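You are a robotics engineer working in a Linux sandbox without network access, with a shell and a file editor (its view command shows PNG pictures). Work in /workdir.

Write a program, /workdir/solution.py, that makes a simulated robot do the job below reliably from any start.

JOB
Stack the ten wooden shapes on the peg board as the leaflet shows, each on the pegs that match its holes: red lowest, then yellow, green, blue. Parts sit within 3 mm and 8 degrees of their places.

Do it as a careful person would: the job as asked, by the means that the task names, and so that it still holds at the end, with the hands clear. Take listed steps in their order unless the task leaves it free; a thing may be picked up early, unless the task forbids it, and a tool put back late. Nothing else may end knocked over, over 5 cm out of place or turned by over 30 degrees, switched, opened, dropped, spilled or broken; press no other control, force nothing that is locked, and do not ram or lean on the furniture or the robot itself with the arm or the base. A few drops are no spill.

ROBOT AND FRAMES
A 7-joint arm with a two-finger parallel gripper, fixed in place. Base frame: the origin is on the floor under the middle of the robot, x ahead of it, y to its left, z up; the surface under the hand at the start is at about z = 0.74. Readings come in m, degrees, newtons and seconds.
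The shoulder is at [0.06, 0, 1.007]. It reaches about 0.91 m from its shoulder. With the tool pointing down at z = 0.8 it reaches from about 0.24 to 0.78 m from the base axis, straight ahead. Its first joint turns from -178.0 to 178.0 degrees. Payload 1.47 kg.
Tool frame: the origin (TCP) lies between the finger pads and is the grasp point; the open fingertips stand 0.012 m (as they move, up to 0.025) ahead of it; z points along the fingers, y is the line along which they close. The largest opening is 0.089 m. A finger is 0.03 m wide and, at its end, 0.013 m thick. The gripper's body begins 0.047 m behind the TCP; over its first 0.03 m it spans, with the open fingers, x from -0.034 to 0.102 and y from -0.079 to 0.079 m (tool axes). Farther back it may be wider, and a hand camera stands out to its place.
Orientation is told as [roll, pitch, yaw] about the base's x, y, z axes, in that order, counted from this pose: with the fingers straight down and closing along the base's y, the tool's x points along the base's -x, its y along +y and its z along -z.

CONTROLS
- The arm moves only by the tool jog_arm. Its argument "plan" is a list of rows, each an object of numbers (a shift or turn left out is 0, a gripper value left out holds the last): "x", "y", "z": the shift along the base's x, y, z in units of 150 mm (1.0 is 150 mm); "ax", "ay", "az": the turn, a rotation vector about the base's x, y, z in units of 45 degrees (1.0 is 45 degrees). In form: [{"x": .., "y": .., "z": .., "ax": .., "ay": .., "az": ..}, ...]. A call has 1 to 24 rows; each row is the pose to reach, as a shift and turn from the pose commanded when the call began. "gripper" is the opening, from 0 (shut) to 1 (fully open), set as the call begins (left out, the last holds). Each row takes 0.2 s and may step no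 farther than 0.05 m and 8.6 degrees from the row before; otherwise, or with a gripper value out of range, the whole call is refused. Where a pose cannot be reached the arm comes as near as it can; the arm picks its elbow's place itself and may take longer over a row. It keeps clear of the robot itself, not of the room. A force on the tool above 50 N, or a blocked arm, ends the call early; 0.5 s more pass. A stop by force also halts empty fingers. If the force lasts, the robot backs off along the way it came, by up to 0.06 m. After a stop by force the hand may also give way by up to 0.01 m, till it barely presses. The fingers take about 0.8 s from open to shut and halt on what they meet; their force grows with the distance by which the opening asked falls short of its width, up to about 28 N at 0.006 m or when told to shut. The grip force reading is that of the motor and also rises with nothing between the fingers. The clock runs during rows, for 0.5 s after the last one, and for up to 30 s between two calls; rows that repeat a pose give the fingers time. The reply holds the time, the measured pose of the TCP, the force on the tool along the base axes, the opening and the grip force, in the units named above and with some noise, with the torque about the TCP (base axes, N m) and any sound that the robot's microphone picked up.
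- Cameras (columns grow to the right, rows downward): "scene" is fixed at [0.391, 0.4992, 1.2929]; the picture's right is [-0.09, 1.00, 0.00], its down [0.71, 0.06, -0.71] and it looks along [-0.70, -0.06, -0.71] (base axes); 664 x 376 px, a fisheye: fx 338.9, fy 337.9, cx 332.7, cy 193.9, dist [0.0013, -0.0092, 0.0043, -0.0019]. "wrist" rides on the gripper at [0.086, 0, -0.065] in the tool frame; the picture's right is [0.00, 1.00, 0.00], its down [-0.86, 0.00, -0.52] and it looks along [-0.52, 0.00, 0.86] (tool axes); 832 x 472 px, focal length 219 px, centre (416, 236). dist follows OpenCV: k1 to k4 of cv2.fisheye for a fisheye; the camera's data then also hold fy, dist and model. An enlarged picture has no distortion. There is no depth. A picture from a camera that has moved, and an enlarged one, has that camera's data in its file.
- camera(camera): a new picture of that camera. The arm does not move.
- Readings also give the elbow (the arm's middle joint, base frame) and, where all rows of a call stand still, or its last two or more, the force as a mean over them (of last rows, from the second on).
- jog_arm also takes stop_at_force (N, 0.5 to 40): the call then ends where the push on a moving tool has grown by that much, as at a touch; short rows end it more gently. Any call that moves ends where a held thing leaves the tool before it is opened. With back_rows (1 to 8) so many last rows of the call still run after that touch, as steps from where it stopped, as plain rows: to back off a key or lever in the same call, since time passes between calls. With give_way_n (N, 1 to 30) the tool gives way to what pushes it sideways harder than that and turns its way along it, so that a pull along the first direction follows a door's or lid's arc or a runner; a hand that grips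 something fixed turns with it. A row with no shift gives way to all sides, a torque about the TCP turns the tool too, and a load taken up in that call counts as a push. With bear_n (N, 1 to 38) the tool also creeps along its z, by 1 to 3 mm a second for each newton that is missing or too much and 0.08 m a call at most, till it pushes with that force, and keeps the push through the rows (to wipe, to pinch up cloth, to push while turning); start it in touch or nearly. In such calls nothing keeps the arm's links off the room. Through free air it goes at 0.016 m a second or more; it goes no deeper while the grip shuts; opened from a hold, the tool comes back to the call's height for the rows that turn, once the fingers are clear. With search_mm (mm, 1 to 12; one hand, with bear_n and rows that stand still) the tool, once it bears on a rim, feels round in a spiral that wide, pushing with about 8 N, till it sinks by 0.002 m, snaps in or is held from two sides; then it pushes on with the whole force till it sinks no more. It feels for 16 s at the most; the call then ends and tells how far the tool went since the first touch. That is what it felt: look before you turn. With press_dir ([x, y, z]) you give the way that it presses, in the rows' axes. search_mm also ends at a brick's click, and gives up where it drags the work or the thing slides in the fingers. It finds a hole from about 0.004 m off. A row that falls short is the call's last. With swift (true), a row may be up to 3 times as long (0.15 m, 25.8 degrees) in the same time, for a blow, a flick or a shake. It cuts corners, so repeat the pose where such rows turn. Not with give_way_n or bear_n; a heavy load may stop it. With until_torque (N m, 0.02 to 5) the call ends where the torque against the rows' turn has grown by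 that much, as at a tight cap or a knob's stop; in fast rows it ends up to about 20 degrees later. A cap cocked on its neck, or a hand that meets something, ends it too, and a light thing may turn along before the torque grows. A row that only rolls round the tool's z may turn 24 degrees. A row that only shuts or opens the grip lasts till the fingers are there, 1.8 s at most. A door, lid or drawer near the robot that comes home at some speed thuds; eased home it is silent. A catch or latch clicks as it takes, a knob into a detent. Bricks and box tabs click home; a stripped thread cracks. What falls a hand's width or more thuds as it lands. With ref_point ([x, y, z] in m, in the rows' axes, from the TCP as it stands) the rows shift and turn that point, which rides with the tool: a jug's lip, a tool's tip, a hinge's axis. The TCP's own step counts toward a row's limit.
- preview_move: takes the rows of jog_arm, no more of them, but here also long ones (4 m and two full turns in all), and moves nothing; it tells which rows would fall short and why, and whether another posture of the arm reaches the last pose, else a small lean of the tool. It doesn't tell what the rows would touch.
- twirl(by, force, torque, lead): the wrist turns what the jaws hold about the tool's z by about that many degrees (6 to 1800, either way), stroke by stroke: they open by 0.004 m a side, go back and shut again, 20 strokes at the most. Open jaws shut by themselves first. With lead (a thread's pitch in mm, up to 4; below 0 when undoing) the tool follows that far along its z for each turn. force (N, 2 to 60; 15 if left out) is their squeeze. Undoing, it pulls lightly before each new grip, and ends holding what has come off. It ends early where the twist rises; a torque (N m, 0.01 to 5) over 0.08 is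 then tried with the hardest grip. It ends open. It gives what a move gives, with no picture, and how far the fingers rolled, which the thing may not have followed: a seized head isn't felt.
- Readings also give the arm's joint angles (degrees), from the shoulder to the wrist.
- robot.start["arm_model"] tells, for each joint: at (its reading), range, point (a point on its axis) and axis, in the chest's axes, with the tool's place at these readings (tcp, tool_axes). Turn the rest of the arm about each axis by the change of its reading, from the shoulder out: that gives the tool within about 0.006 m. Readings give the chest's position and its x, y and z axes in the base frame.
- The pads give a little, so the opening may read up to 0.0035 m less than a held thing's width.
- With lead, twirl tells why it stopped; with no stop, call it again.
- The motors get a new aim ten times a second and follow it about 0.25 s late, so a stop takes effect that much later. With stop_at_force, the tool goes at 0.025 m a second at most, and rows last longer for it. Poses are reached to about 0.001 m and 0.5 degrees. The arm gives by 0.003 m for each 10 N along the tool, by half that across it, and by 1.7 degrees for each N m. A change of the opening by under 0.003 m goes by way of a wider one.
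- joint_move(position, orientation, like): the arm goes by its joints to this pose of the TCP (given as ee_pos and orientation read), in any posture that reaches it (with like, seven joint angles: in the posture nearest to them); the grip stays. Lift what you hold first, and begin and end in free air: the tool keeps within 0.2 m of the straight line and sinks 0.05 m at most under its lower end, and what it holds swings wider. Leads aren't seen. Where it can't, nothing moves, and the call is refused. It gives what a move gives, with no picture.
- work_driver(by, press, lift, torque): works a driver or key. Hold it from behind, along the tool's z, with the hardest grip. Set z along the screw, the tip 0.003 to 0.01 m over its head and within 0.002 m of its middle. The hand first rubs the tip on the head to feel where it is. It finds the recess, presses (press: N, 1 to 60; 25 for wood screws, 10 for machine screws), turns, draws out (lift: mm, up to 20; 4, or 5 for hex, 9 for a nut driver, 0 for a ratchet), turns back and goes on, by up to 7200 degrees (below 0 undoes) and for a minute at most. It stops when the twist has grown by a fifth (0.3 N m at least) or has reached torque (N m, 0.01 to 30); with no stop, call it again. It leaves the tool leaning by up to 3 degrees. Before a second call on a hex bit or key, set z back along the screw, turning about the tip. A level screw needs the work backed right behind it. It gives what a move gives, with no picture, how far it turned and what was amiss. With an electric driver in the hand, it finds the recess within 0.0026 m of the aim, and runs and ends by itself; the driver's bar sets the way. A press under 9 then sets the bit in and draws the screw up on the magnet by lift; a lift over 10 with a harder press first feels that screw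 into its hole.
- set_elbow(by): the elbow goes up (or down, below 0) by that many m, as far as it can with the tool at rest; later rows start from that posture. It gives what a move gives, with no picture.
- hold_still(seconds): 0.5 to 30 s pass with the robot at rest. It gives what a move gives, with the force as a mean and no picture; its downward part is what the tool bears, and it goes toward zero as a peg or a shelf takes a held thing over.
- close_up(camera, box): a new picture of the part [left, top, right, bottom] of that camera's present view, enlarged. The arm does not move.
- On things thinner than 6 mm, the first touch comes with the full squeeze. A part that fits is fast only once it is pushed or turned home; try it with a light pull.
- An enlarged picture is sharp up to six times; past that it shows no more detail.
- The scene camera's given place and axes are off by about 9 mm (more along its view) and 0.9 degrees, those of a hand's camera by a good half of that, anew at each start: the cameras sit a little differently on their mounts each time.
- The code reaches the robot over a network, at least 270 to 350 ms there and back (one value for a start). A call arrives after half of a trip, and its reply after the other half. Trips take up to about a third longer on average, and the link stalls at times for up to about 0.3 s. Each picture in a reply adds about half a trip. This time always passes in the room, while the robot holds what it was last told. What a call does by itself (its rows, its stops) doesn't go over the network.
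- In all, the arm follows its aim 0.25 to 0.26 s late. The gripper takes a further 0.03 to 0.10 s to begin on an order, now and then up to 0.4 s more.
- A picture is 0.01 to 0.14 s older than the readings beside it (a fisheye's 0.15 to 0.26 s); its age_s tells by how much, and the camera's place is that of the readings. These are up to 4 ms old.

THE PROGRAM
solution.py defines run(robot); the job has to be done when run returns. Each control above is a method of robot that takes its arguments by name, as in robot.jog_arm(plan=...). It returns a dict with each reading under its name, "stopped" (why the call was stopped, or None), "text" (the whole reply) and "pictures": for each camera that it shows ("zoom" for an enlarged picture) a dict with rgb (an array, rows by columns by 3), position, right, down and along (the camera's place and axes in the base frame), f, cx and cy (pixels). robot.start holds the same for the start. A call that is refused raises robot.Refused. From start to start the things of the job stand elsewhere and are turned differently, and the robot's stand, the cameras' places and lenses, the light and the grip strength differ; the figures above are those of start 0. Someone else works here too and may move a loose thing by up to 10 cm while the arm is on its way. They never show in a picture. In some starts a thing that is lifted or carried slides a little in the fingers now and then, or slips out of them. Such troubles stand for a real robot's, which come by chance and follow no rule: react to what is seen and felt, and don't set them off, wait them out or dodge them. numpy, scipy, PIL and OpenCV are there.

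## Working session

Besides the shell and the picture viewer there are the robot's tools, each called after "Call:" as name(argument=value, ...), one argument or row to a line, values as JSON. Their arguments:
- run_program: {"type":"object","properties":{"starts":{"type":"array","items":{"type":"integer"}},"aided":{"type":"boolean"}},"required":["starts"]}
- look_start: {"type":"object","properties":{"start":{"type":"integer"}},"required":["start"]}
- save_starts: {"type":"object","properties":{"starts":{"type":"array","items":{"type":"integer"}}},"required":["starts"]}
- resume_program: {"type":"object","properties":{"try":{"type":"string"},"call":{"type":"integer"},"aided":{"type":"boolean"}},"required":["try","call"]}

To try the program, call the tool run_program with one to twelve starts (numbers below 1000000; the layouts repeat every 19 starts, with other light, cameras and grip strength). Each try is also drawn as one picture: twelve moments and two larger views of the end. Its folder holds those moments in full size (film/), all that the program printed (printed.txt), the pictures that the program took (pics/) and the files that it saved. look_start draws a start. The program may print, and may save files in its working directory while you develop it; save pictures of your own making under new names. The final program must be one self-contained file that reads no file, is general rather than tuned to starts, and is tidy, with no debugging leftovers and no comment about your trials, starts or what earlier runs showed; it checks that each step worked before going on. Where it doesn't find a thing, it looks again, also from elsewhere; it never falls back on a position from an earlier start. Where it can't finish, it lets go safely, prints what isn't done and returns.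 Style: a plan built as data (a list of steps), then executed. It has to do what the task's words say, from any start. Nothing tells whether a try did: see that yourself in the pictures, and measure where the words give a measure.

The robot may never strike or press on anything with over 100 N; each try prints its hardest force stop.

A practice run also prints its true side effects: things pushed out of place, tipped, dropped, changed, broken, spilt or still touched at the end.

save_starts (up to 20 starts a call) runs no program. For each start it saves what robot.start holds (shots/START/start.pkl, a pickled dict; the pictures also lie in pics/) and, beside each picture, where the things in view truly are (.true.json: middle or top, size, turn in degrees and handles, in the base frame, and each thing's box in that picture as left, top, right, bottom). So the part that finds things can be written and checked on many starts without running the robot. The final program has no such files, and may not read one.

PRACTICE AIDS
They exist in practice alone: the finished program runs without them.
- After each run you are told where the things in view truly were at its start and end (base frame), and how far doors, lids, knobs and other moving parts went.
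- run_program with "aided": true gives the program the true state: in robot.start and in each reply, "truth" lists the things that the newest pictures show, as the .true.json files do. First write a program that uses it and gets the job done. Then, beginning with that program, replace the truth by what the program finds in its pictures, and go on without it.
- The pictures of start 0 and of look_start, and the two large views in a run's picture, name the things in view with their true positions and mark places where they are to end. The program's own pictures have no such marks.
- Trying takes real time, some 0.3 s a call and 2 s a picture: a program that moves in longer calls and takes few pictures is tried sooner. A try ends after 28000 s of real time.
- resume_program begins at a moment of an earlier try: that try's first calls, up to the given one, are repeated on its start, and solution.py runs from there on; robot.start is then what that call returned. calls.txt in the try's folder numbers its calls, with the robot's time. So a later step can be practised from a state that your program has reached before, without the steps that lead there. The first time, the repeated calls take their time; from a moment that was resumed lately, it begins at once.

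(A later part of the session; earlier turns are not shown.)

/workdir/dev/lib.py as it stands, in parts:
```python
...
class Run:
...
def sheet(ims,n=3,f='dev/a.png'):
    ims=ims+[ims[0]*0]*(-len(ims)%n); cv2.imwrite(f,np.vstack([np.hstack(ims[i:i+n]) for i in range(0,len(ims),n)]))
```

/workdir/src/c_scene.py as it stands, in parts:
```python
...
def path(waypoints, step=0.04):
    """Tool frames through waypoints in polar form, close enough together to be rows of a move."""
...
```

```bash
cd /workdir && cat src/d_job.py; cat dev/lib.py
```

```text
# ---------------------------------------------------------------- the job

HELD_BOX = [300, 215, 532, 375]         # part of the wrist picture that shows a held piece
STATION_BOX = [96, 0, 736, 363]         # part that shows the board under the hand
ATTEMPTS = 7


def name(key):
    return f'{key[0]} {key[1].name}'


class Job:
    def __init__(self, robot):
        self.robot, self.arm, self.scene = robot, Arm(robot), Scene()
        self.mount, self.gain = Frame(), np.ones(3)
        self.held = None        # the piece in the fingers, in the tool's frame
        self.views = []         # of the first look over the table

    # -- looking

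    def view(self, picture):
        hand = hand_boxes(self.arm.tool, self.arm.opening)
        dump('view', picture['position'], picture['f'], self.arm.tool.pos, self.arm.tool.rot, self.arm.opening)  #dev
        return View(picture, self.mount, self.gain, hand)

    def look(self, box=None):
        if box is None:
            return self.view(self.robot.camera(camera='wrist')['pictures']['wrist'])
        return self.view(self.robot.close_up(camera='wrist', box=box)['pictures']['zoom'])

    def held_boxes(self):
        return [replace(self.held, frame=self.arm.tool @ self.held.frame).box()] if self.held else []

    def notice(self, view):
        """Note the loose pieces that a view shows."""
        scene = self.scene
        wanted = [key for key in PIECES if key not in scene.stacked and not (self.held and key == self.held.key)]
        found = list(find_pieces(view, scene.table, wanted, scene.leaflet_boxes() + self.held_boxes()))
        for piece in sorted(found, key=lambda piece: piece.score):
            scene.note(piece)
        log('  see', [f'{p.colour[0]}{p.shape.name[0]} {p.score:.2f} {p.frame.pos[0]:.3f},{p.frame.pos[1]:.3f}' for p in found])  #dev
        return found

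    def look_from(self, side, wound, lean, height):
        """Look at the table from over the right (-1), middle (0) or left (1) of the things."""
        spot = self.scene.lookout(side, self.arm.tool.pos)
        self.travel(from_polar(np.r_[spot, self.scene.table + height, wound * DEG, 0, -lean * DEG, 0]))
        view = self.look()
        self.notice(view)
        return view

    def look_round(self):
        """Views of the table from one place after another."""
        for side in (0, -1, 1):
            yield self.look_from(side, 0, 37, 0.24)
        for side, wound in ((1, 90), (0, 150), (-1, 90), (0, -90), (0, -150), (1, -90)):
            yield self.look_from(side, wound, 15, 0.24)

    def refind_board(self, views):
        scene = self.scene
        around = from_polar(np.r_[scene.lookout(0, self.arm.tool.pos), np.zeros(5)]).pos
        for tried in [views, *([view] for view in views[::-1] if len(views) > 1)]:
            board = find_board(tried, scene.table, around, self.held_boxes())
            log('  find board', board)  #dev
            if board.score > 0.45:
                scene.board = board
                return True
        return False

    def search_board(self):
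        if not any(self.refind_board([view]) for view in self.look_round()):
            raise Setback('the board is nowhere to be seen')

    def track_board(self, view, also=()):
        """Correct the board's pose from a near view; tells whether it is still about there."""
        scene = self.scene
        solids = [piece.box() for piece in [*scene.pieces(), *also]] + self.held_boxes()
        board = refine([view], scene.board, (0.005, 0.003, 0.0015, 0.001), (0.002, 0.002, 1e-6, 1e-6, 1e-6, 0.02), solids)
        log('  board', board, 'moved', scene.board.frame.inverse() @ board.frame)  #dev
        if board.score > 0.45:
            scene.board = board
        return board.score > 0.45

    def measure_held(self):
        """Find how the piece sits in the fingers."""
        view, tool, fits = self.look(HELD_BOX), self.arm.tool, []
        view.hand = []
        for pitch in (0, 15, -15, 30, -30, 50, -50):
            pivot = Frame(self.held.middle)
            guess = tool @ pivot @ Frame(rot=turn([0, pitch * DEG, 0])) @ pivot.inverse() @ self.held.frame
            fits.append(refine([view], replace(self.held, frame=guess), (0.007, 0.005, 0.003, 0.002, 0.001, 0.001),
                               (0.005, 0.005, 0.005, 0.1, 0.1, 0.1), sorts=[RIM]))
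            if fits[-1].score > 0.8:
                break
        piece = best_fit(fits)
        log('  held', len(fits), piece, 'change', self.held.frame.inverse() @ tool.inverse() @ piece.frame)  #dev
        if piece.score < 0.6:
            return False
        self.held = replace(piece, frame=tool.inverse() @ piece.frame)
        return True

    def is_seated(self, key, view):
        scene, seat = self.scene, self.scene.seat(key)
        solids = scene.peg_boxes() + [piece.box() for piece in scene.pieces() if piece.shape is not seat.shape]
        piece = refine([view], seat, (0.004, 0.002, 0.001), (0.002, 0.002, 0.005, 0.03, 0.03, 0.03), solids, [RIM])
        log('  seated', piece, seat.frame.inverse() @ piece.frame)  #dev
        return piece.score > 0.6 and piece.frame.distance(seat.frame) < 0.003 and piece.frame.tilt < 4 * DEG

    # -- moving

    def check_held(self):
        if self.held and (self.arm.opening < 0.02 or 'left' in (self.arm.stopped or '')):
            self.held = None
            raise Setback('it slipped out of the fingers')

    def expect(self, arrived):
        self.check_held()
        if not arrived:
            raise Setback(f'the arm did not get there ({self.arm.stopped})')

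    def rise(self):
        arm, height = self.arm, self.scene.table + CRUISE
        if arm.aim.pos[2] < height - 0.003:
            self.expect(arm.glide(arm.aim.at_height(height), 0.015))

    def travel(self, goal):
        self.rise()
        self.expect(self.arm.follow(self.scene.route(self.arm.polar(), to_polar(goal))))
        self.arm.tuck_elbow()

    def hover(self, tool):
        self.travel(tool.at_height(self.scene.table + CRUISE))

    def let_go(self):
        self.arm.grip(self.arm.opening + RELEASE)
        self.held = None

    # -- handling one piece

    def approach(self, key):
        """Go over a piece and see it from there; gives the piece and the way to grip it."""
        scene = self.scene
        for _ in range(4):
            if key not in scene.loose:
                self.rise()
                self.notice(self.look())
            if key not in scene.loose and not any(key in scene.loose for _ in self.look_round()):
                raise Setback('it is nowhere to be seen')
            expected = scene.loose[key]
            self.hover(scene.best_grasp(expected, self.arm.aim).tool)
            del scene.loose[key]
            self.notice(self.look())
            if key in scene.loose and scene.loose[key].frame.distance(expected.frame) < 0.03:
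                return scene.loose[key], scene.best_grasp(scene.loose[key], self.arm.aim)
        raise Setback('it is not where it was seen')

    def pick(self, key):
        """Grip a piece and lift it; tells whether it can be stacked as it is held."""
        arm = self.arm
        piece, grasp = self.approach(key)
        log('  pick', piece, grasp, grasp.info if hasattr(grasp, 'info') else '')  #dev
        arm.grip(grasp.opening)
        self.hover(grasp.tool)
        self.expect(arm.creep(grasp.tool.raised(0.022), 0.02))
        self.expect(arm.creep(grasp.tool))
        arm.grip(0)
        del self.scene.loose[key]
        if not grasp.width - 0.006 < arm.opening < (grasp.width + 0.004 if grasp.direct else grasp.opening):
            arm.grip(grasp.opening)
            raise Setback('the fingers did not close on it')
        self.held = replace(piece, frame=grasp.tool.inverse() @ piece.frame)
        self.rise()
        return grasp.direct

    def set_down(self):
        """Put the held piece on a free part of the table."""
        arm, scene = self.arm, self.scene
        goal = scene.free_spot(self.held, arm.aim)
        self.hover(goal)
        self.notice(self.look())
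        goal = scene.free_spot(self.held, arm.aim)
        self.hover(goal)
        arm.creep(goal.raised(0.02), 0.02) and arm.creep(goal.raised(-0.004), 0.002, force=4)
        self.check_held()
        piece = replace(self.held, frame=arm.tool @ self.held.frame)
        scene.note(replace(piece, frame=Frame((*piece.middle[:2], scene.table), yawed(piece.frame.yaw))))
        self.let_go()
        self.rise()

    def setting(self):
        setting = self.scene.best_setting(self.held, self.arm.aim, self.scene.obstacles())
        if setting is None:
            self.set_down()
            raise Setback('it does not sit well in the fingers')
        return setting[1:]

    def line_up(self):
        """Hold the piece over its pegs and measure both; gives the tool's seat and release height."""
        for _ in range(3):
            self.hover(self.setting()[0])
            if not self.measure_held():
                self.set_down()
                raise Setback('it cannot be made out in the fingers')
            if self.track_board(self.look(STATION_BOX)):
                return self.setting()
            self.search_board()
        raise Setback('the board is not where it was seen')

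    def place(self):
        """Lower the held piece onto its pegs, let go and see that it is seated."""
        arm, scene, key = self.arm, self.scene, self.held.key
        tool, short = self.line_up()
        tips = scene.table + key[1].peg_top - scene.seat(key).frame.pos[2]
        log('  place', tool, short, tips)  #dev
        self.hover(tool)
        self.expect(arm.creep(tool.raised(tips + 0.004), 0.02))
        arm.settle(tool.raised(tips + 0.004))
        arm.creep(tool.raised(tips - 0.008), 0.002, force=8) and arm.creep(tool.raised(short), force=8)
        self.check_held()
        if arm.tool.pos[2] - tool.pos[2] > short + 0.004:
            raise Setback('it did not slide down its pegs')
        self.let_go()
        self.rise()
        view = self.look(STATION_BOX)
        self.track_board(view, [scene.seat(key)])
        if not self.is_seated(key, view):
            raise Setback('it is not seated')
        scene.stacked.append(key)

    # -- the steps of the plan

    def survey(self):
        picture = self.robot.start['pictures']['wrist']
        self.gain = white_balance(picture, self.scene.table)
        self.notice(self.view(picture))
        for view in self.look_round():
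            self.views.append(view)
            if len(self.views) >= 3 and len(self.scene.loose) >= len(PIECES) - 2:
                return
        if not self.scene.loose:
            raise Setback('no shapes are to be seen')

    def calibrate(self):
        scene = self.scene
        for wounds in ((100, 0, -100), (-140, -50, 50, 140)):
            self.views += [self.look_from(0, wound, 0, 0.19) for wound in wounds]
            sightings = [(view, piece) for view in self.views for piece in find_pieces(view, scene.table, PIECES)]
            mount, table, error = calibrate(sightings, scene.table)
            if error < 0.0005:
                self.mount, scene.table = mount, table
                for view in self.views:
                    view.camera = view.nominal @ mount
                return
        raise Setback('the views do not agree')

    def locate(self):
        scene = self.scene
        scene.leaflet = find_leaflet(self.views[:3], scene.table, np.mean(scene.ground, 0))
        scene.loose, scene.ground = {}, []
        for view in self.views:
            self.notice(view)
        if not self.refind_board(self.views):
            self.search_board()

    def stack(self, key):
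        colour, shape = key
        if any(other not in self.scene.stacked for other in PIECES[:PIECES.index(key)] if other[1] is shape):
            raise Setback('a shape that belongs under it is missing')
        for _ in range(ATTEMPTS):
            try:
                if self.held or self.pick(key):
                    return self.place()
                self.set_down()
            except Setback as trouble:
                print(f'{name(key)}: {trouble}')
                log('SETBACK', name(key), trouble)  #dev
        raise Setback('every attempt failed')

    def inspect(self):
        scene = self.scene
        middle = scene.board.frame.pos
        self.travel(from_polar([radius(middle) - 0.07, bearing(middle), scene.table + 0.2, 0, 0, -20 * DEG, 0]))
        view = self.look()
        tops = {shape: (colour, shape) for colour, shape in scene.stacked}.values()
        if not self.track_board(view):
            self.search_board()
        wrong = [name(key) for key in tops if not self.is_seated(key, view)]
        if wrong:
            raise Setback('not seen in place: ' + ', '.join(wrong))

    def clear_hand(self):
        """Put down whatever is held, and lift the hand off everything."""
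        if self.held:
            self.set_down()
        self.rise()


@dataclass
class Step:
    words: str
    action: callable
    arguments: tuple = ()
    vital: bool = False     # nothing after it can be done without it


def make_plan():
    return [Step('look over the table', Job.survey, vital=True),
            Step('calibrate the wrist camera', Job.calibrate, vital=True),
            Step('locate the board, the shapes and the leaflet', Job.locate, vital=True),
            *(Step(f'stack the {name(key)}', Job.stack, (key,)) for key in PIECES),
            Step('check the stacks', Job.inspect)]


def run(robot):
    job, plan, undone = Job(robot), make_plan(), []
    for index, step in enumerate(plan):
        log('STEP', step.words, job.arm.reply['t'], round(time.process_time()))  #dev
        try:
            step.action(job, *step.arguments)
        except (Setback, robot.Refused) as trouble:
            undone.append(f'{step.words} ({trouble})')
            log('FAILED', undone[-1])  #dev
            job.clear_hand()
            if step.vital:
                undone += [later.words for later in plan[index + 1:]]
                break
    print('Not done: ' + '; '.join(undone) if undone else 'All ten shapes are stacked.')
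import sys,os,glob,pickle,time,re,json; os.chdir('/workdir'); sys.path.insert(0,'/workdir/dev')
from measure import load
exec(''.join(open(f'src/{n}.py').read() for n in ('a_geometry','b_vision','c_scene','d_job')).replace("open('log.txt', 'w')","sys.stdout").replace("'dump.pkl'","'/dev/null'"))
np.set_printoptions(suppress=True,linewidth=200,precision=3)
def parse_frame(t):
    a=[float(x) for x in re.findall(r'-?\d+\.?\d*(?:e-?\d+)?',t)]; return Frame(np.array(a[:3])/1e3,Rotation.from_euler('xyz',a[3:6],degrees=True).as_matrix())
SH={s.name:s for s in (*SHAPES,BOARD)}
def parse_body(l):
    m=re.search(r'(red|yellow|green|blue|wood) (\w+) (<.*?>)',l); return Body(m[1],SH[m[2]],parse_frame(m[3]))
class Run:
    def __init__(s,d):
        s.d=d=glob.glob(f'runs/{d}*')[0]; s.log=open(d+'/log.txt').read().split('\n')
        s.files=sorted(f for f in glob.glob(d+'/pics/*png') if 'scene' not in f); s.dump=[]
        f=open(d+'/dump.pkl','rb')
        while True:
            try: s.dump.append(pickle.load(f))
            except EOFError: break
        a=[float(x) for x in re.findall(r'-?\d+\.?\d*(?:e-?\d+)?',[l for l in s.log if l.startswith('calib')][-1])]
        s.mount=Frame(np.array(a[1:4])/1e3,turn(np.array(a[4:7])*DEG)); s.table=.74+a[7]/1e3
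        s.gain=white_balance(load(s.files[0]),.74); s.vd=[x for x in s.dump if x[0]=='view']
    def view(s,i):
        d=s.vd[i]; v=View(load(s.files[i]),s.mount,s.gain,hand_boxes(Frame(d[3],d[4]),d[5])); v.tool=Frame(d[3],d[4]); return v
def overlay(v,bodies,size=460,pad=.012,solids=()):
    P=v.project(bodies[0].rims()); m=pad*v.focal/np.linalg.norm(bodies[0].middle-v.camera.pos); c=(P.min(0)+P.max(0))/2; h=(P.max(0)-P.min(0)).max()/2+m; k=size/2/h
    im=cv2.warpAffine(np.uint8(np.clip(v.rgb[...,::-1]*255*1.15,0,255)),np.array([[k,0,size/2-k*c[0]],[0,k,size/2-k*c[1]]]),(size,size),flags=cv2.INTER_CUBIC)
    for b in bodies:
        L=b.frame.world(model_edges(b.shape,b.frame.local(v.camera.pos))[0]); L=L[v.sees(L,solids)]
        for p in (v.project(L)-c)*k+size/2: cv2.circle(im,tuple(np.round(p*8).astype(int).tolist()),10,(255,255,0),-1,cv2.LINE_AA,3)
    return im
def sheet(ims,n=3,f='dev/a.png'):
    ims=ims+[ims[0]*0]*(-len(ims)%n); cv2.imwrite(f,np.vstack([np.hstack(ims[i:i+n]) for i in range(0,len(ims),n)]))
```

```bash
cd /workdir && ls runs; ls runs/007_start4 runs/007_start4/pics | head -40; grep -n "SETBACK\|place\|held" runs/007_start4/log.txt | cut -c1-260 | head -80
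```

```text
002_start1
003_start4
004_start0
004_start1
004_start13
004_start15
004_start17
004_start4
004_start6
005_start4
006_start4
007_start0
007_start1
007_start4
007_start6
runs/007_start4:
calls.txt
dump.pkl
film
film.png
log.txt
pics
printed.txt
solution.py

runs/007_start4/pics:
000_scene.json
000_scene.png
000_wrist.json
000_wrist.png
004_wrist.json
004_wrist.png
006_wrist.json
006_wrist.png
009_wrist.json
009_wrist.png
012_wrist.json
012_wrist.png
014_wrist.json
014_wrist.png
017_wrist.json
017_wrist.png
020_wrist.json
020_wrist.png
031_zoom.json
031_zoom.png
032_zoom.json
032_zoom.png
042_zoom.json
042_zoom.png
045_wrist.json
045_wrist.png
055_zoom.json
055_zoom.png
056_zoom.json
38:  held 1 red circle <[432.5, 280.5, 858.5] [-0.6, 0.3, 44.2]> s=0.98 [0.98] change <[0.3, 0.5, -0.9] [-0.5, 0.2, -0.0]>
40:  place <[433.8, 278.6, 787.3] [-179.8, -0.5, 89.4]> 0.0007 0.026
61:  held 1 red oblong <[432.6, 199.1, 853.3] [0.4, 1.9, 88.9]> s=1.00 [1.0] change <[-1.5, 0.3, -5.9] [0.2, 2.0, -0.2]>
63:  place <[433.0, 200.6, 791.6] [179.7, -2.0, 89.5]> 0.0007 0.042
68:SETBACK red oblong it did not slide down its pegs
71:  held 1 red oblong <[432.8, 200.3, 854.0] [0.1, -0.2, 88.8]> s=1.00 [1.0] change <[0.2, -0.4, 0.3] [0.1, -0.4, -0.2]>
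73:  place <[432.6, 200.7, 791.3] [179.6, -1.6, 89.7]> 0.0007 0.042
97:  held 1 red triangle <[431.2, 116.0, 858.4] [0.5, -0.6, -90.6]> s=1.00 [1.0] change <[-0.4, -0.0, -0.7] [0.3, -0.7, 0.2]>
99:  place <[438.0, 115.5, 787.0] [-179.7, -0.7, 89.2]> 0.0007 0.058
121:  held 1 red square <[429.9, 26.7, 859.2] [0.0, -1.2, -90.7]> s=1.00 [1.0] change <[0.9, -0.0, -0.3] [-0.3, -0.8, 0.1]>
123:  place <[430.8, 28.6, 786.7] [179.7, -0.8, 89.2]> 0.005 0.074
144:  held 1 yellow oblong <[430.4, 200.8, 856.2] [0.5, 0.7, 89.8]> s=0.98 [0.98] change <[0.8, 1.4, -0.3] [0.3, 0.5, 0.4]>
146:  place <[433.5, 199.4, 804.9] [-179.5, -0.3, -0.9]> 0.0007 0.026
178:SETBACK yellow triangle it is not where it was seen
208:  held 7 yellow triangle <[426.6, 119.7, 856.6] [-28.1, -14.3, 138.7]> s=0.73 [0.73] change <[5.6, -1.8, -0.9] [-28.2, -14.0, -10.7]>
210:  place <[443.2, 128.4, 800.1] [-170.3, 29.9, 106.2]> 0.003 0.042
217:SETBACK yellow triangle it did not slide down its pegs
220:  held 7 yellow triangle <[431.5, 113.2, 860.2] [0.1, -0.0, 149.0]> s=0.76 [0.76] change <[-1.1, 2.7, -0.7] [0.1, -0.6, -0.1]>
222:  place <[443.6, 130.4, 800.9] [-170.7, 30.2, 106.1]> 0.018 0.042
227:SETBACK yellow triangle it did not slide down its pegs
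230:  held 7 yellow triangle <[431.5, 113.1, 860.4] [2.2, 0.9, 151.7]> s=0.71 [0.71] change <[-1.3, 1.9, -0.3] [2.1, 1.0, 2.2]>
232:  place <[444.1, 131.5, 801.9] [-171.6, 28.0, 103.4]> 0.0007 0.042
238:SETBACK yellow triangle it did not slide down its pegs
241:  held 7 yellow triangle <[431.7, 115.4, 859.6] [0.3, -0.8, 148.4]> s=0.65 [0.65] change <[0.3, -0.9, 1.1] [0.1, -0.7, -1.0]>
243:  place <[443.4, 130.6, 800.9] [-172.2, 28.5, 104.2]> 0.0007 0.042
248:SETBACK yellow triangle it did not slide down its pegs
251:  held 7 yellow triangle <[432.4, 117.6, 861.4] [-1.1, -0.0, 149.4]> s=0.67 [0.67] change <[1.1, -2.5, 1.1] [-0.9, -0.1, -0.0]>
253:  place <[443.3, 128.4, 799.5] [-171.5, 29.2, 104.6]> 0.003 0.042
261:SETBACK yellow triangle it did not slide down its pegs
282:  held 1 yellow square <[432.0, 27.9, 859.2] [-0.5, -0.2, -0.7]> s=1.00 [1.0] change <[-0.2, 0.6, 0.6] [-0.4, -0.2, 0.1]>
284:  place <[431.2, 27.8, 801.8] [-179.8, -0.4, 89.3]> 0.0007 0.058
307:  held 1 green square <[430.3, 30.2, 856.1] [0.3, 0.7, 89.4]> s=1.00 [1.0] change <[1.2, 0.4, -3.3] [0.1, 0.9, -0.0]>
309:  place <[431.4, 26.9, 821.7] [179.9, -0.9, 89.4]> 0.0007 0.042
330:  held 1 blue square <[431.8, 28.5, 859.1] [0.1, 0.5, 89.1]> s=1.00 [1.0] change <[0.5, -0.1, -0.1] [0.3, 1.0, -0.2]>
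332:  place <[430.8, 27.5, 834.4] [179.7, -1.0, 89.5]> 0.0007 0.026
351:FAILED check the stacks (not seen in place: yellow oblong)
```

```bash
cd /workdir && cat runs/007_start1/printed.txt; ls runs/007_start1; ls dev shots | head -80; cat shots/1/*wrist*.true.json 2>/dev/null | head -60; find shots/1 -type f
```

```text
red circle: it is not where it was seen
red circle: it is not where it was seen
red circle: it is not where it was seen
yellow triangle: it did not slide down its pegs
yellow triangle: it did not slide down its pegs
Not done: check the stacks (not seen in place: red circle, yellow oblong, green triangle)
calls.txt
dump.pkl
film
film.png
log.txt
pics
printed.txt
solution.py
dev:
a.png
colstats.py
dims.json
full.py
lib.py
m_scene.png
m_wrist.png
measure.py
mont.py
motion.py
mount0.npy
mount1.npy
mount13.npy
mount15.npy
mount17.npy
mount4.npy
mount6.npy
o2.py
o3.py
o4.py
o5.py
obs0.pkl
obs1.pkl
obs13.pkl
obs15.pkl
obs17.pkl
obs4.pkl
obs6.pkl
off1.py
t1.py
t2.py
t3.py
t4.py
t5.py
t6.py
t7.py
top.py
v1.py

shots:
0
1
10
11
12
13
14
15
16
17
18
2
3
4
5
6
7
8
9
shots/1/start.pkl
shots/1/pics/000_wrist.true.json
shots/1/pics/000_scene.png
shots/1/pics/000_wrist.json
shots/1/pics/000_scene.json
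shots/1/pics/000_scene.true.json
shots/1/pics/000_wrist.png
```

```bash
cd /workdir && sed -n 160,262p runs/007_start4/log.txt | cut -c1-250; cat runs/007_start4/calls.txt | sed -n 1,5p
```

```text
  see []
  see []
   jog 262.1 15 {} <[495.2, 113.9, 979.6] [179.8, -36.9, 15.1]> err [0.1, -1.0, 0.5] 0.3 F [-0.7, 0.3, -0.6] w 0.0443 J [55, -30, -44, 150, -52, 21, 37] E [0.02, -0.12, 1.28]  
  see ['ys 1.00 0.621,0.024', 'yt 1.00 0.549,0.555', 'gt 1.00 0.513,-0.230']
   jog 266.8 14 {} <[554.0, 549.9, 883.2] [179.9, -11.8, 14.5]> err [-0.5, -0.3, -0.9] 0.4 F [-0.5, -0.2, -0.6] w 0.0443 J [62, 58, -27, 49, 18, 66, 29] E [0.21, 0.23, 1.12]  
  see []
  see []
   jog 272.5 15 {} <[495.5, 113.8, 978.8] [179.7, -36.9, 15.2]> err [0.4, -1.1, -0.3] 0.3 F [0.3, -0.2, -1.4] w 0.0443 J [63, -34, -51, 149, -60, 26, 43] E [0.04, -0.14, 1.27]  
  see ['ys 0.94 0.621,0.025', 'yt 1.00 0.549,0.555', 'gt 1.00 0.513,-0.229']
   jog 277.4 14 {} <[554.4, 549.1, 885.2] [179.5, -12.0, 14.3]> err [0.2, -0.9, 1.1] 0.5 F [-1.0, 0.3, 0.3] w 0.0443 J [65, 60, -35, 48, 25, 68, 27] E [0.2, 0.24, 1.12]  
  see []
  see []
   jog 282.9 15 {} <[493.9, 113.0, 979.5] [179.6, -37.0, 15.3]> err [-1.2, -1.9, 0.4] 0.4 F [-0.9, -0.4, 0.4] w 0.0443 J [69, -39, -55, 149, -66, 31, 47] E [0.04, -0.16, 1.25]  
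   elbow [0.041, -0.164, 1.2545]
   elbow now [0.0106, -0.0813, 1.2875] <[494.0, 113.6, 978.9] [179.5, -36.9, 15.3]>
  see ['ys 0.98 0.621,0.025', 'yt 1.00 0.549,0.555', 'gt 1.00 0.513,-0.229']
   jog 289.9 14 {} <[557.2, 550.5, 885.4] [-179.9, -11.9, 14.1]> err [2.6, -0.1, 1.3] 0.2 F [-0.2, -0.8, 0.3] w 0.0443 J [57, 58, -17, 48, 8, 66, 33] E [0.22, 0.22, 1.12]  
  see []
SETBACK yellow triangle it is not where it was seen
  see []
   jog 295.9 16 {} <[496.1, 115.1, 980.3] [-179.8, -36.9, 14.9]> err [1.0, 0.2, 1.2] 0.3 F [-0.6, -0.6, -0.2] w 0.0443 J [51, -29, -40, 151, -47, 19, 34] E [0.02, -0.1, 1.28]  
  see ['ys 0.98 0.620,0.025', 'yt 1.00 0.549,0.555', 'gt 1.00 0.513,-0.229']
   jog 300.8 14 {} <[555.0, 550.0, 883.6] [180.0, -12.2, 14.2]> err [0.7, 0.3, -0.5] 0.3 F [0.3, -0.4, 0.1] w 0.0443 J [61, 58, -24, 49, 14, 66, 30] E [0.21, 0.23, 1.13]  
  see ['yt 0.71 0.549,0.555']
  pick yellow triangle <[549.0, 555.0, 739.1] [-0.0, 0.0, 74.1]> s=0.71 [] Grasp(tool=<[554.6, 550.1, 766.7] [180.0, -12.0, 14.1]>, width=np.float64(0.0526), opening=np.float64(0.0706), direct=False) [6.5587, 0.05, 0.1178, -33.9681]
   jog 304.1 1 {'gripper': 0.7932584269662921} <[555.0, 550.5, 884.1] [-179.8, -12.0, 14.2]> err [0.7, 0.8, 0.0] 0.2 F [-0.9, -0.2, 0.4] w 0.0704 J [61, 58, -24, 49, 14, 66, 30] E [0.21, 0.23, 1.13]  
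   jog 305.2 1 {} <[555.0, 550.5, 884.1] [-179.8, -12.0, 14.2]> err [0.4, 0.4, 0.0] 0.3 F [0.6, 0.0, -0.3] w 0.0704 J [61, 58, -24, 49, 14, 66, 30] E [0.21, 0.23, 1.13]  
   jog 309.8 5 {'stop_at_force': 6} <[556.4, 551.0, 788.2] [-179.8, -12.0, 14.2]> err [1.8, 0.9, -0.5] 0.3 F [-0.1, -0.3, 0.0] w 0.0704 J [61, 64, -22, 54, 15, 55, 30] E [0.22, 0.24, 1.09]  
   jog 311.7 5 {'stop_at_force': 6} <[555.7, 550.0, 767.6] [-179.8, -12.0, 14.2]> err [1.1, -0.1, 0.9] 0.3 F [-0.3, 0.1, 0.3] w 0.0704 J [62, 66, -24, 55, 18, 53, 29] E [0.21, 0.24, 1.08]  
   jog 313.6 1 {'gripper': 0.0} <[555.9, 550.8, 768.3] [-179.9, -12.1, 13.8]> err [1.3, 0.7, 1.6] 0.3 F [0.5, 0.1, 1.3] w 0.0523 J [62, 66, -24, 54, 18, 53, 30] E [0.21, 0.24, 1.09]  
   jog 316.1 8 {} <[556.0, 550.9, 884.2] [-179.8, -12.0, 13.8]> err [1.4, 0.8, 0.1] 0.3 F [0.9, 0.0, -0.5] w 0.0523 J [61, 58, -25, 48, 15, 66, 30] E [0.21, 0.23, 1.12]  
   jog 320.2 11 {} <[505.6, 433.8, 883.8] [-179.9, -12.1, 10.4]> err [2.0, 0.6, -0.3] 0.1 F [0.0, -1.0, -0.7] w 0.0523 J [73, 31, -32, 98, 12, 46, 28] E [0.14, 0.17, 1.24]  
  see []
   jog 323.0 1 {} <[505.1, 434.0, 883.9] [-179.9, -12.1, 10.4]> err [1.5, 0.8, -0.2] 0.1 F [-0.2, 0.3, -0.1] w 0.0523 J [73, 31, -32, 98, 12, 46, 28] E [0.14, 0.17, 1.24]  
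   jog 327.8 5 {'stop_at_force': 6} <[505.6, 433.6, 787.0] [-179.9, -12.1, 10.4]> err [2.0, 0.4, 0.3] 0.1 F [-1.1, 0.0, 0.6] w 0.0523 J [70, 39, -27, 101, 16, 34, 26] E [0.16, 0.2, 1.21]  
   jog 331.5 13 {'stop_at_force': 4} <[504.9, 434.6, 768.1] [-179.9, -12.0, 10.5]> err [1.3, 1.4, 5.4] 0.1 F [0.2, -0.5, -0.1] w 0.0523 J [69, 42, -26, 101, 17, 32, 26] E [0.16, 0.21, 1.19] stopped in row 13: the force on the tool changed by as much 
   jog 333.0 1 {'gripper': 0.7224719101123596} <[504.9, 434.6, 768.1] [-179.9, -12.1, 10.5]> err [0.0, 0.0, 0.0] 0.1 F [0.0, -0.3, 0.0] w 0.0636 J [69, 42, -26, 101, 17, 32, 26] E [0.16, 0.21, 1.19]  
   jog 335.5 8 {} <[504.7, 433.5, 884.6] [-179.9, -12.1, 10.4]> err [-0.2, -1.1, 0.5] 0.1 F [-0.4, 0.0, -0.9] w 0.0636 J [72, 30, -30, 98, 10, 46, 29] E [0.15, 0.17, 1.24]  
   jog 337.2 2 {} <[499.8, 433.3, 884.5] [180.0, -0.1, 10.6]> err [-1.0, -0.6, 0.4] 0.1 F [-0.1, 0.5, 0.4] w 0.0636 J [64, 35, -26, 85, 16, 63, 24] E [0.17, 0.18, 1.22]  
  see ['yt 0.94 0.498,0.440']
  pick yellow triangle <[498.4, 440.1, 739.1] [-0.0, -0.0, 70.7]> s=0.94 [] Grasp(tool=<[499.5, 434.1, 764.3] [180.0, -0.0, 10.7]>, width=np.float64(0.0526), opening=np.float64(0.0706), direct=True) [0.5788, 0.0484, 0.0439, -33.9798]
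   jog 339.8 1 {'gripper': 0.7932584269662921} <[499.9, 433.1, 884.5] [-179.9, -0.1, 10.5]> err [-0.9, -0.8, 0.4] 0.1 F [0.5, -0.5, -0.3] w 0.0707 J [64, 35, -26, 85, 16, 63, 24] E [0.17, 0.18, 1.22]  
   jog 340.8 1 {} <[499.9, 433.1, 884.5] [-179.9, -0.1, 10.5]> err [0.4, -1.0, 0.4] 0.2 F [-0.7, 0.2, 0.3] w 0.0707 J [64, 35, -26, 85, 16, 63, 24] E [0.17, 0.18, 1.22]  
   jog 345.6 5 {'stop_at_force': 6} <[499.3, 433.0, 785.4] [180.0, -0.1, 10.5]> err [-0.2, -1.1, -0.9] 0.2 F [-0.7, -0.7, 0.8] w 0.0707 J [63, 43, -24, 90, 21, 52, 22] E [0.18, 0.2, 1.19]  
   jog 347.4 5 {'stop_at_force': 6} <[499.2, 432.9, 763.9] [180.0, -0.1, 10.5]> err [-0.3, -1.2, -0.4] 0.2 F [0.1, -0.2, 0.3] w 0.0707 J [63, 45, -23, 90, 21, 49, 22] E [0.19, 0.21, 1.18]  
   jog 349.4 1 {'gripper': 0.0} <[499.1, 433.0, 764.2] [-179.9, -0.1, 10.5]> err [-0.4, -1.1, -0.1] 0.2 F [-0.2, 0.6, 0.2] w 0.0525 J [63, 45, -23, 90, 21, 49, 22] E [0.19, 0.21, 1.18]  
   jog 351.8 8 {} <[499.7, 432.9, 884.0] [180.0, -0.1, 10.5]> err [0.2, -1.2, -0.1] 0.2 F [0.9, -0.7, -1.3] w 0.0525 J [64, 35, -25, 85, 16, 63, 25] E [0.17, 0.18, 1.22]  
   jog 354.9 11 {} <[436.8, 115.2, 882.7] [-179.7, -0.1, 89.4]> err [-0.6, -0.6, -1.4] 0.3 F [0.2, -0.6, 0.1] w 0.0525 J [47, -8, -30, 140, -5, 48, -68] E [0.08, -0.01, 1.3]  
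  held 7 yellow triangle <[426.6, 119.7, 856.6] [-28.1, -14.3, 138.7]> s=0.73 [0.73] change <[5.6, -1.8, -0.9] [-28.2, -14.0, -10.7]>
  board wood board <[432.1, 154.6, 739.1] [-0.0, -0.0, -90.7]> s=0.69 [1.0, 0.69] moved <[-0.7, 0.5, 0.0] [-0.0, -0.0, -0.2]>
  place <[443.2, 128.4, 800.1] [-170.3, 29.9, 106.2]> 0.003 0.042
   jog 358.4 5 {} <[443.1, 127.6, 884.3] [-170.7, 30.0, 105.7]> err [-0.1, -0.8, 0.2] 0.5 F [0.2, 1.0, -0.2] w 0.0525 J [52, 7, -21, 124, -25, 69, -59] E [0.13, 0.05, 1.29]  
   jog 360.8 2 {'stop_at_force': 6} <[443.3, 127.6, 845.0] [-170.6, 29.9, 105.7]> err [0.1, -0.8, -1.1] 0.4 F [0.8, -0.6, -0.4] w 0.0525 J [56, 12, -25, 126, -24, 63, -58] E [0.14, 0.08, 1.28]  
   jog 361.8 1 {} <[443.1, 128.7, 846.8] [-170.1, 29.7, 106.4]> err [-0.1, 0.3, 0.7] 0.3 F [-0.4, 0.6, 0.3] w 0.0525 J [56, 12, -25, 126, -23, 63, -59] E [0.14, 0.08, 1.28]  
   jog 362.9 1 {} <[443.1, 128.7, 846.5] [-170.1, 29.7, 106.5]> err [-0.1, 0.3, 0.4] 0.3 F [0.4, -0.3, -1.4] w 0.0525 J [56, 12, -25, 126, -23, 63, -59] E [0.14, 0.08, 1.28]  
   jog 365.2 7 {'stop_at_force': 8} <[443.1, 128.7, 834.6] [-170.1, 29.7, 106.5]> err [-0.1, 0.3, 0.5] 0.3 F [-0.2, 1.3, 0.1] w 0.0525 J [55, 13, -25, 127, -23, 61, -59] E [0.14, 0.08, 1.28]  
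   jog 366.6 7 {'stop_at_force': 8} <[442.8, 128.8, 833.4] [-170.0, 29.7, 106.5]> err [-0.4, 0.4, 30.3] 0.3 F [-2.1, 0.6, 2.2] w 0.0525 J [55, 14, -25, 127, -23, 61, -59] E [0.14, 0.08, 1.28] stopped in row 2: the force on the tool changed by as much
SETBACK yellow triangle it did not slide down its pegs
   jog 368.3 4 {} <[443.2, 128.1, 884.2] [-170.0, 30.1, 106.5]> err [0.4, -0.7, 0.1] 0.4 F [-0.8, -1.2, -1.0] w 0.0525 J [55, 8, -24, 124, -24, 69, -60] E [0.13, 0.06, 1.29]  
   jog 369.4 1 {} <[443.4, 128.0, 884.0] [-170.6, 30.3, 105.8]> err [0.2, -0.4, -0.1] 0.6 F [-0.4, -0.7, -0.6] w 0.0525 J [56, 8, -24, 124, -24, 69, -59] E [0.13, 0.06, 1.29]  
  held 7 yellow triangle <[431.5, 113.2, 860.2] [0.1, -0.0, 149.0]> s=0.76 [0.76] change <[-1.1, 2.7, -0.7] [0.1, -0.6, -0.1]>
  board wood board <[432.3, 153.5, 739.1] [-0.0, -0.0, -90.7]> s=0.81 [1.0, 0.81] moved <[1.0, 0.2, -0.0] [-0.0, -0.0, 0.0]>
  place <[443.6, 130.4, 800.9] [-170.7, 30.2, 106.1]> 0.018 0.042
   jog 372.2 1 {} <[444.4, 130.2, 884.8] [-171.0, 30.4, 105.6]> err [0.8, -0.2, 0.7] 0.5 F [0.0, 0.0, 0.0] w 0.0525 J [56, 8, -24, 124, -25, 69, -59] E [0.13, 0.06, 1.29]  
   jog 374.6 2 {'stop_at_force': 6} <[443.7, 130.0, 847.4] [-171.0, 30.4, 105.6]> err [0.1, -0.4, 0.5] 0.5 F [-0.5, -0.4, 0.0] w 0.0525 J [55, 12, -24, 126, -24, 63, -57] E [0.14, 0.08, 1.28]  
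   jog 376.9 7 {'stop_at_force': 8} <[443.8, 129.9, 835.4] [-171.0, 30.4, 105.6]> err [0.2, -0.5, 0.5] 0.5 F [-0.6, -0.5, -0.6] w 0.0525 J [54, 13, -23, 127, -24, 61, -57] E [0.15, 0.08, 1.28]  
   jog 378.3 4 {'stop_at_force': 8} <[444.0, 130.4, 834.0] [-171.0, 30.4, 105.6]> err [0.4, -0.0, 15.1] 0.5 F [-0.5, -0.2, 1.0] w 0.0525 J [54, 14, -23, 127, -24, 61, -57] E [0.15, 0.08, 1.28] stopped in row 2: the force on the tool changed by as muc
SETBACK yellow triangle it did not slide down its pegs
   jog 380.0 4 {} <[444.4, 130.6, 884.5] [-171.0, 30.4, 105.6]> err [0.4, 0.2, 0.4] 0.0 F [0.7, -0.2, 0.2] w 0.0525 J [54, 8, -23, 124, -25, 69, -59] E [0.13, 0.06, 1.29]  
   jog 381.2 1 {} <[443.2, 130.3, 884.5] [-170.5, 30.2, 106.3]> err [-0.4, -0.1, 0.4] 0.2 F [1.0, -0.2, -0.5] w 0.0525 J [54, 8, -23, 124, -25, 69, -59] E [0.13, 0.06, 1.29]  
  held 7 yellow triangle <[431.5, 113.1, 860.4] [2.2, 0.9, 151.7]> s=0.71 [0.71] change <[-1.3, 1.9, -0.3] [2.1, 1.0, 2.2]>
  board wood board <[432.3, 153.8, 739.1] [-0.0, -0.0, -90.7]> s=0.82 [1.0, 0.82] moved <[-0.3, -0.0, -0.0] [-0.0, -0.0, -0.0]>
  place <[444.1, 131.5, 801.9] [-171.6, 28.0, 103.4]> 0.0007 0.042
   jog 383.9 1 {} <[444.8, 131.4, 884.5] [-171.4, 28.0, 103.5]> err [0.7, -0.1, 0.4] 0.2 F [-0.4, -0.2, 0.6] w 0.0525 J [53, 7, -23, 124, -22, 68, -59] E [0.13, 0.05, 1.29]  
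   jog 386.2 2 {'stop_at_force': 6} <[444.0, 131.1, 848.8] [-171.3, 28.1, 103.6]> err [-0.1, -0.4, 0.9] 0.3 F [-0.3, -0.6, 0.3] w 0.0525 J [53, 11, -22, 126, -22, 63, -58] E [0.14, 0.07, 1.29]  
   jog 387.4 1 {} <[443.7, 131.2, 847.5] [-171.9, 28.2, 103.4]> err [-0.4, -0.3, -0.4] 0.4 F [0.0, 0.5, -0.6] w 0.0525 J [53, 11, -22, 126, -23, 62, -57] E [0.14, 0.07, 1.29]  
   jog 389.6 7 {'stop_at_force': 8} <[443.7, 131.4, 834.7] [-171.8, 28.2, 103.4]> err [-0.4, -0.1, -1.2] 0.3 F [-0.2, -0.4, -0.2] w 0.0525 J [52, 12, -22, 127, -22, 60, -57] E [0.14, 0.07, 1.28]  
   jog 390.9 7 {'stop_at_force': 8} <[444.1, 132.1, 833.3] [-171.9, 28.2, 103.4]> err [0.0, 0.6, 30.7] 0.4 F [0.3, 0.4, 0.7] w 0.0525 J [52, 13, -22, 127, -22, 60, -57] E [0.14, 0.08, 1.28] stopped in row 2: the force on the tool changed by as much a
SETBACK yellow triangle it did not slide down its pegs
   jog 392.7 4 {} <[443.8, 131.7, 883.7] [-171.9, 28.2, 103.4]> err [-0.3, -0.4, -0.4] 0.0 F [-0.5, 0.4, 0.0] w 0.0525 J [52, 7, -22, 124, -23, 68, -58] E [0.13, 0.05, 1.29]  
   jog 393.8 1 {} <[443.8, 130.3, 883.3] [-171.3, 28.1, 103.6]> err [-0.3, -1.2, -0.8] 0.3 F [0.1, 0.1, -0.1] w 0.0525 J [52, 7, -22, 124, -23, 68, -59] E [0.13, 0.05, 1.29]  
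  held 7 yellow triangle <[431.7, 115.4, 859.6] [0.3, -0.8, 148.4]> s=0.65 [0.65] change <[0.3, -0.9, 1.1] [0.1, -0.7, -1.0]>
  board wood board <[432.3, 153.4, 739.1] [-0.0, -0.0, -90.7]> s=0.83 [1.0, 0.83] moved <[0.4, 0.0, 0.0] [-0.0, -0.0, 0.0]>
  place <[443.4, 130.6, 800.9] [-172.2, 28.5, 104.2]> 0.0007 0.042
   jog 396.5 1 {} <[443.5, 130.2, 883.4] [-171.9, 28.2, 104.4]> err [0.1, -0.4, -0.7] 0.4 F [-0.4, -0.7, -1.0] w 0.0525 J [52, 7, -22, 125, -24, 68, -59] E [0.12, 0.05, 1.29]  
   jog 398.9 2 {'stop_at_force': 6} <[443.5, 129.9, 847.0] [-171.9, 28.2, 104.4]> err [0.1, -0.7, 0.1] 0.4 F [0.6, -0.4, -0.6] w 0.0525 J [51, 10, -21, 127, -24, 62, -58] E [0.14, 0.07, 1.29]  
   jog 401.2 7 {'stop_at_force': 8} <[443.7, 130.0, 834.9] [-171.9, 28.2, 104.4]> err [0.3, -0.6, 0.0] 0.4 F [-0.7, -0.3, -0.3] w 0.0525 J [51, 12, -21, 128, -24, 60, -57] E [0.14, 0.07, 1.28]  
   jog 402.6 7 {'stop_at_force': 8} <[443.7, 130.4, 833.8] [-171.8, 28.2, 104.4]> err [0.3, -0.2, 32.2] 0.4 F [-1.6, -0.2, 1.6] w 0.0525 J [51, 12, -21, 128, -23, 60, -57] E [0.14, 0.08, 1.28] stopped in row 2: the force on the tool changed by as muc
SETBACK yellow triangle it did not slide down its pegs
   jog 404.2 4 {} <[443.2, 129.9, 883.9] [-171.9, 28.2, 104.4]> err [-0.5, -0.5, -0.2] 0.1 F [-0.5, 0.0, -0.7] w 0.0525 J [51, 6, -20, 125, -24, 68, -59] E [0.13, 0.05, 1.29]  
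   jog 405.3 1 {} <[443.5, 130.0, 884.1] [-172.4, 28.4, 104.1]> err [0.1, -0.6, 0.0] 0.2 F [-0.2, 0.2, -0.2] w 0.0525 J [51, 6, -20, 126, -24, 67, -58] E [0.12, 0.05, 1.29]  
  held 7 yellow triangle <[432.4, 117.6, 861.4] [-1.1, -0.0, 149.4]> s=0.67 [0.67] change <[1.1, -2.5, 1.1] [-0.9, -0.1, -0.0]>
  board wood board <[432.4, 153.6, 739.1] [-0.0, -0.0, -90.6]> s=0.81 [1.0, 0.81] moved <[-0.2, 0.0, 0.0] [-0.0, -0.0, 0.0]>
  place <[443.3, 128.4, 799.5] [-171.5, 29.2, 104.6]> 0.003 0.042
   jog 408.0 1 {} <[443.7, 127.6, 884.3] [-172.1, 29.3, 104.3]> err [0.4, -0.8, 0.2] 0.5 F [-1.1, 0.0, -0.2] w 0.0525 J [51, 6, -20, 125, -25, 68, -58] E [0.12, 0.05, 1.29]  
   jog 410.4 2 {'stop_at_force': 6} <[442.6, 127.6, 846.0] [-172.0, 29.4, 104.3]> err [-0.7, -0.8, 0.5] 0.5 F [-0.4, -0.2, -0.3] w 0.0525 J [50, 11, -20, 127, -25, 62, -56] E [0.14, 0.07, 1.29]  
   jog 411.4 1 {} <[444.0, 128.9, 846.3] [-171.6, 29.2, 104.5]> err [0.7, 0.5, 0.8] 0.1 F [0.3, 0.0, -0.5] w 0.0525 J [50, 11, -20, 127, -24, 62, -57] E [0.14, 0.07, 1.29]  
   jog 412.5 1 {} <[442.4, 127.5, 844.3] [-171.5, 29.2, 104.6]> err [-0.9, -0.9, -1.2] 0.0 F [0.0, 0.0, -0.5] w 0.0525 J [50, 11, -20, 127, -24, 62, -57] E [0.14, 0.07, 1.29]  
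   jog 413.6 1 {} <[443.9, 129.0, 845.7] [-171.6, 29.2, 104.5]> err [0.6, 0.6, 0.2] 0.1 F [0.5, 0.0, 0.3] w 0.0525 J [50, 11, -20, 127, -24, 62, -57] E [0.14, 0.07, 1.28]  
   jog 415.9 7 {'stop_at_force': 8} <[443.9, 129.3, 833.9] [-171.4, 29.1, 104.6]> err [0.6, 0.9, 0.4] 0.1 F [-1.6, 1.0, 1.7] w 0.0525 J [50, 12, -20, 127, -24, 61, -57] E [0.14, 0.07, 1.28]  
   jog 417.3 7 {'stop_at_force': 8} <[443.7, 129.3, 833.5] [-171.5, 29.2, 104.6]> err [0.4, 0.9, 31.0] 0.0 F [-0.6, 0.0, 1.2] w 0.0525 J [50, 12, -19, 127, -24, 61, -56] E [0.14, 0.07, 1.28] stopped in row 2: the force on the tool changed by as much 
SETBACK yellow triangle it did not slide down its pegs
FAILED stack the yellow triangle (every attempt failed)
1 5.6 s jog_arm
2 7.1 s jog_arm
3 7.5 s camera
4 10.3 s jog_arm
5 10.8 s camera
```

```bash
cd /workdir && cat > dev/q1.py <<'E'
from lib import *
R=Run('007_start4')
for i,f in enumerate(R.files): print(i,os.path.basename(f),round(R.vd[i][2]),end='; ')
E
cd dev && python3 q1.py
```

```text
0 000_wrist.png 219; 1 004_wrist.png 219; 2 006_wrist.png 219; 3 009_wrist.png 219; 4 012_wrist.png 219; 5 014_wrist.png 219; 6 017_wrist.png 219; 7 020_wrist.png 219; 8 031_zoom.png 646; 9 032_zoom.png 285; 10 042_zoom.png 285; 11 045_wrist.png 219; 12 055_zoom.png 646; 13 056_zoom.png 285; 14 065_zoom.png 646; 15 066_zoom.png 285; 16 077_zoom.png 285; 17 081_wrist.png 219; 18 092_zoom.png 646; 19 093_zoom.png 285; 20 104_zoom.png 285; 21 106_wrist.png 219; 22 115_zoom.png 646; 23 116_zoom.png 285; 24 126_zoom.png 285; 25 128_wrist.png 219; 26 137_zoom.png 646; 27 138_zoom.png 285; 28 149_zoom.png 285; 29 152_wrist.png 219; 30 153_wrist.png 219; 31 155_wrist.png 219; 32 157_wrist.png 219; 33 158_wrist.png 219; 34 161_wrist.png 219; 35 163_wrist.png 219; 36 164_wrist.png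 219; 37 167_wrist.png 219; 38 170_wrist.png 219; 39 171_wrist.png 219; 40 173_wrist.png 219; 41 175_wrist.png 219; 42 184_wrist.png 219; 43 192_wrist.png 219; 44 201_zoom.png 646; 45 202_zoom.png 285; 46 212_zoom.png 646; 47 213_zoom.png 285; 48 220_zoom.png 646; 49 221_zoom.png 285; 50 230_zoom.png 646; 51 231_zoom.png 285; 52 238_zoom.png 646; 53 239_zoom.png 285; 54 250_wrist.png 219; 55 258_wrist.png 219; 56 267_zoom.png 646; 57 268_zoom.png 285; 58 276_zoom.png 285; 59 278_wrist.png 219; 60 287_zoom.png 646; 61 288_zoom.png 285; 62 296_zoom.png 285; 63 298_wrist.png 219; 64 307_zoom.png 646; 65 308_zoom.png 285; 66 319_zoom.png 285; 67 321_wrist.png 219; 
```

```bash
cd /workdir && cat > dev/q1.py <<'E'
from lib import *
R=Run('007_start4')
ims=[]
for i in (29,41,43,44,46,18):
    im=cv2.imread(R.files[i]); im=cv2.resize(im,(700,int(700*im.shape[0]/im.shape[1]))); im=np.pad(im,((0,490-im.shape[0]),(0,0),(0,0))); ims.append(im)
sheet(ims,2)
E
cd dev && python3 q1.py
```

```text
(no output)
```

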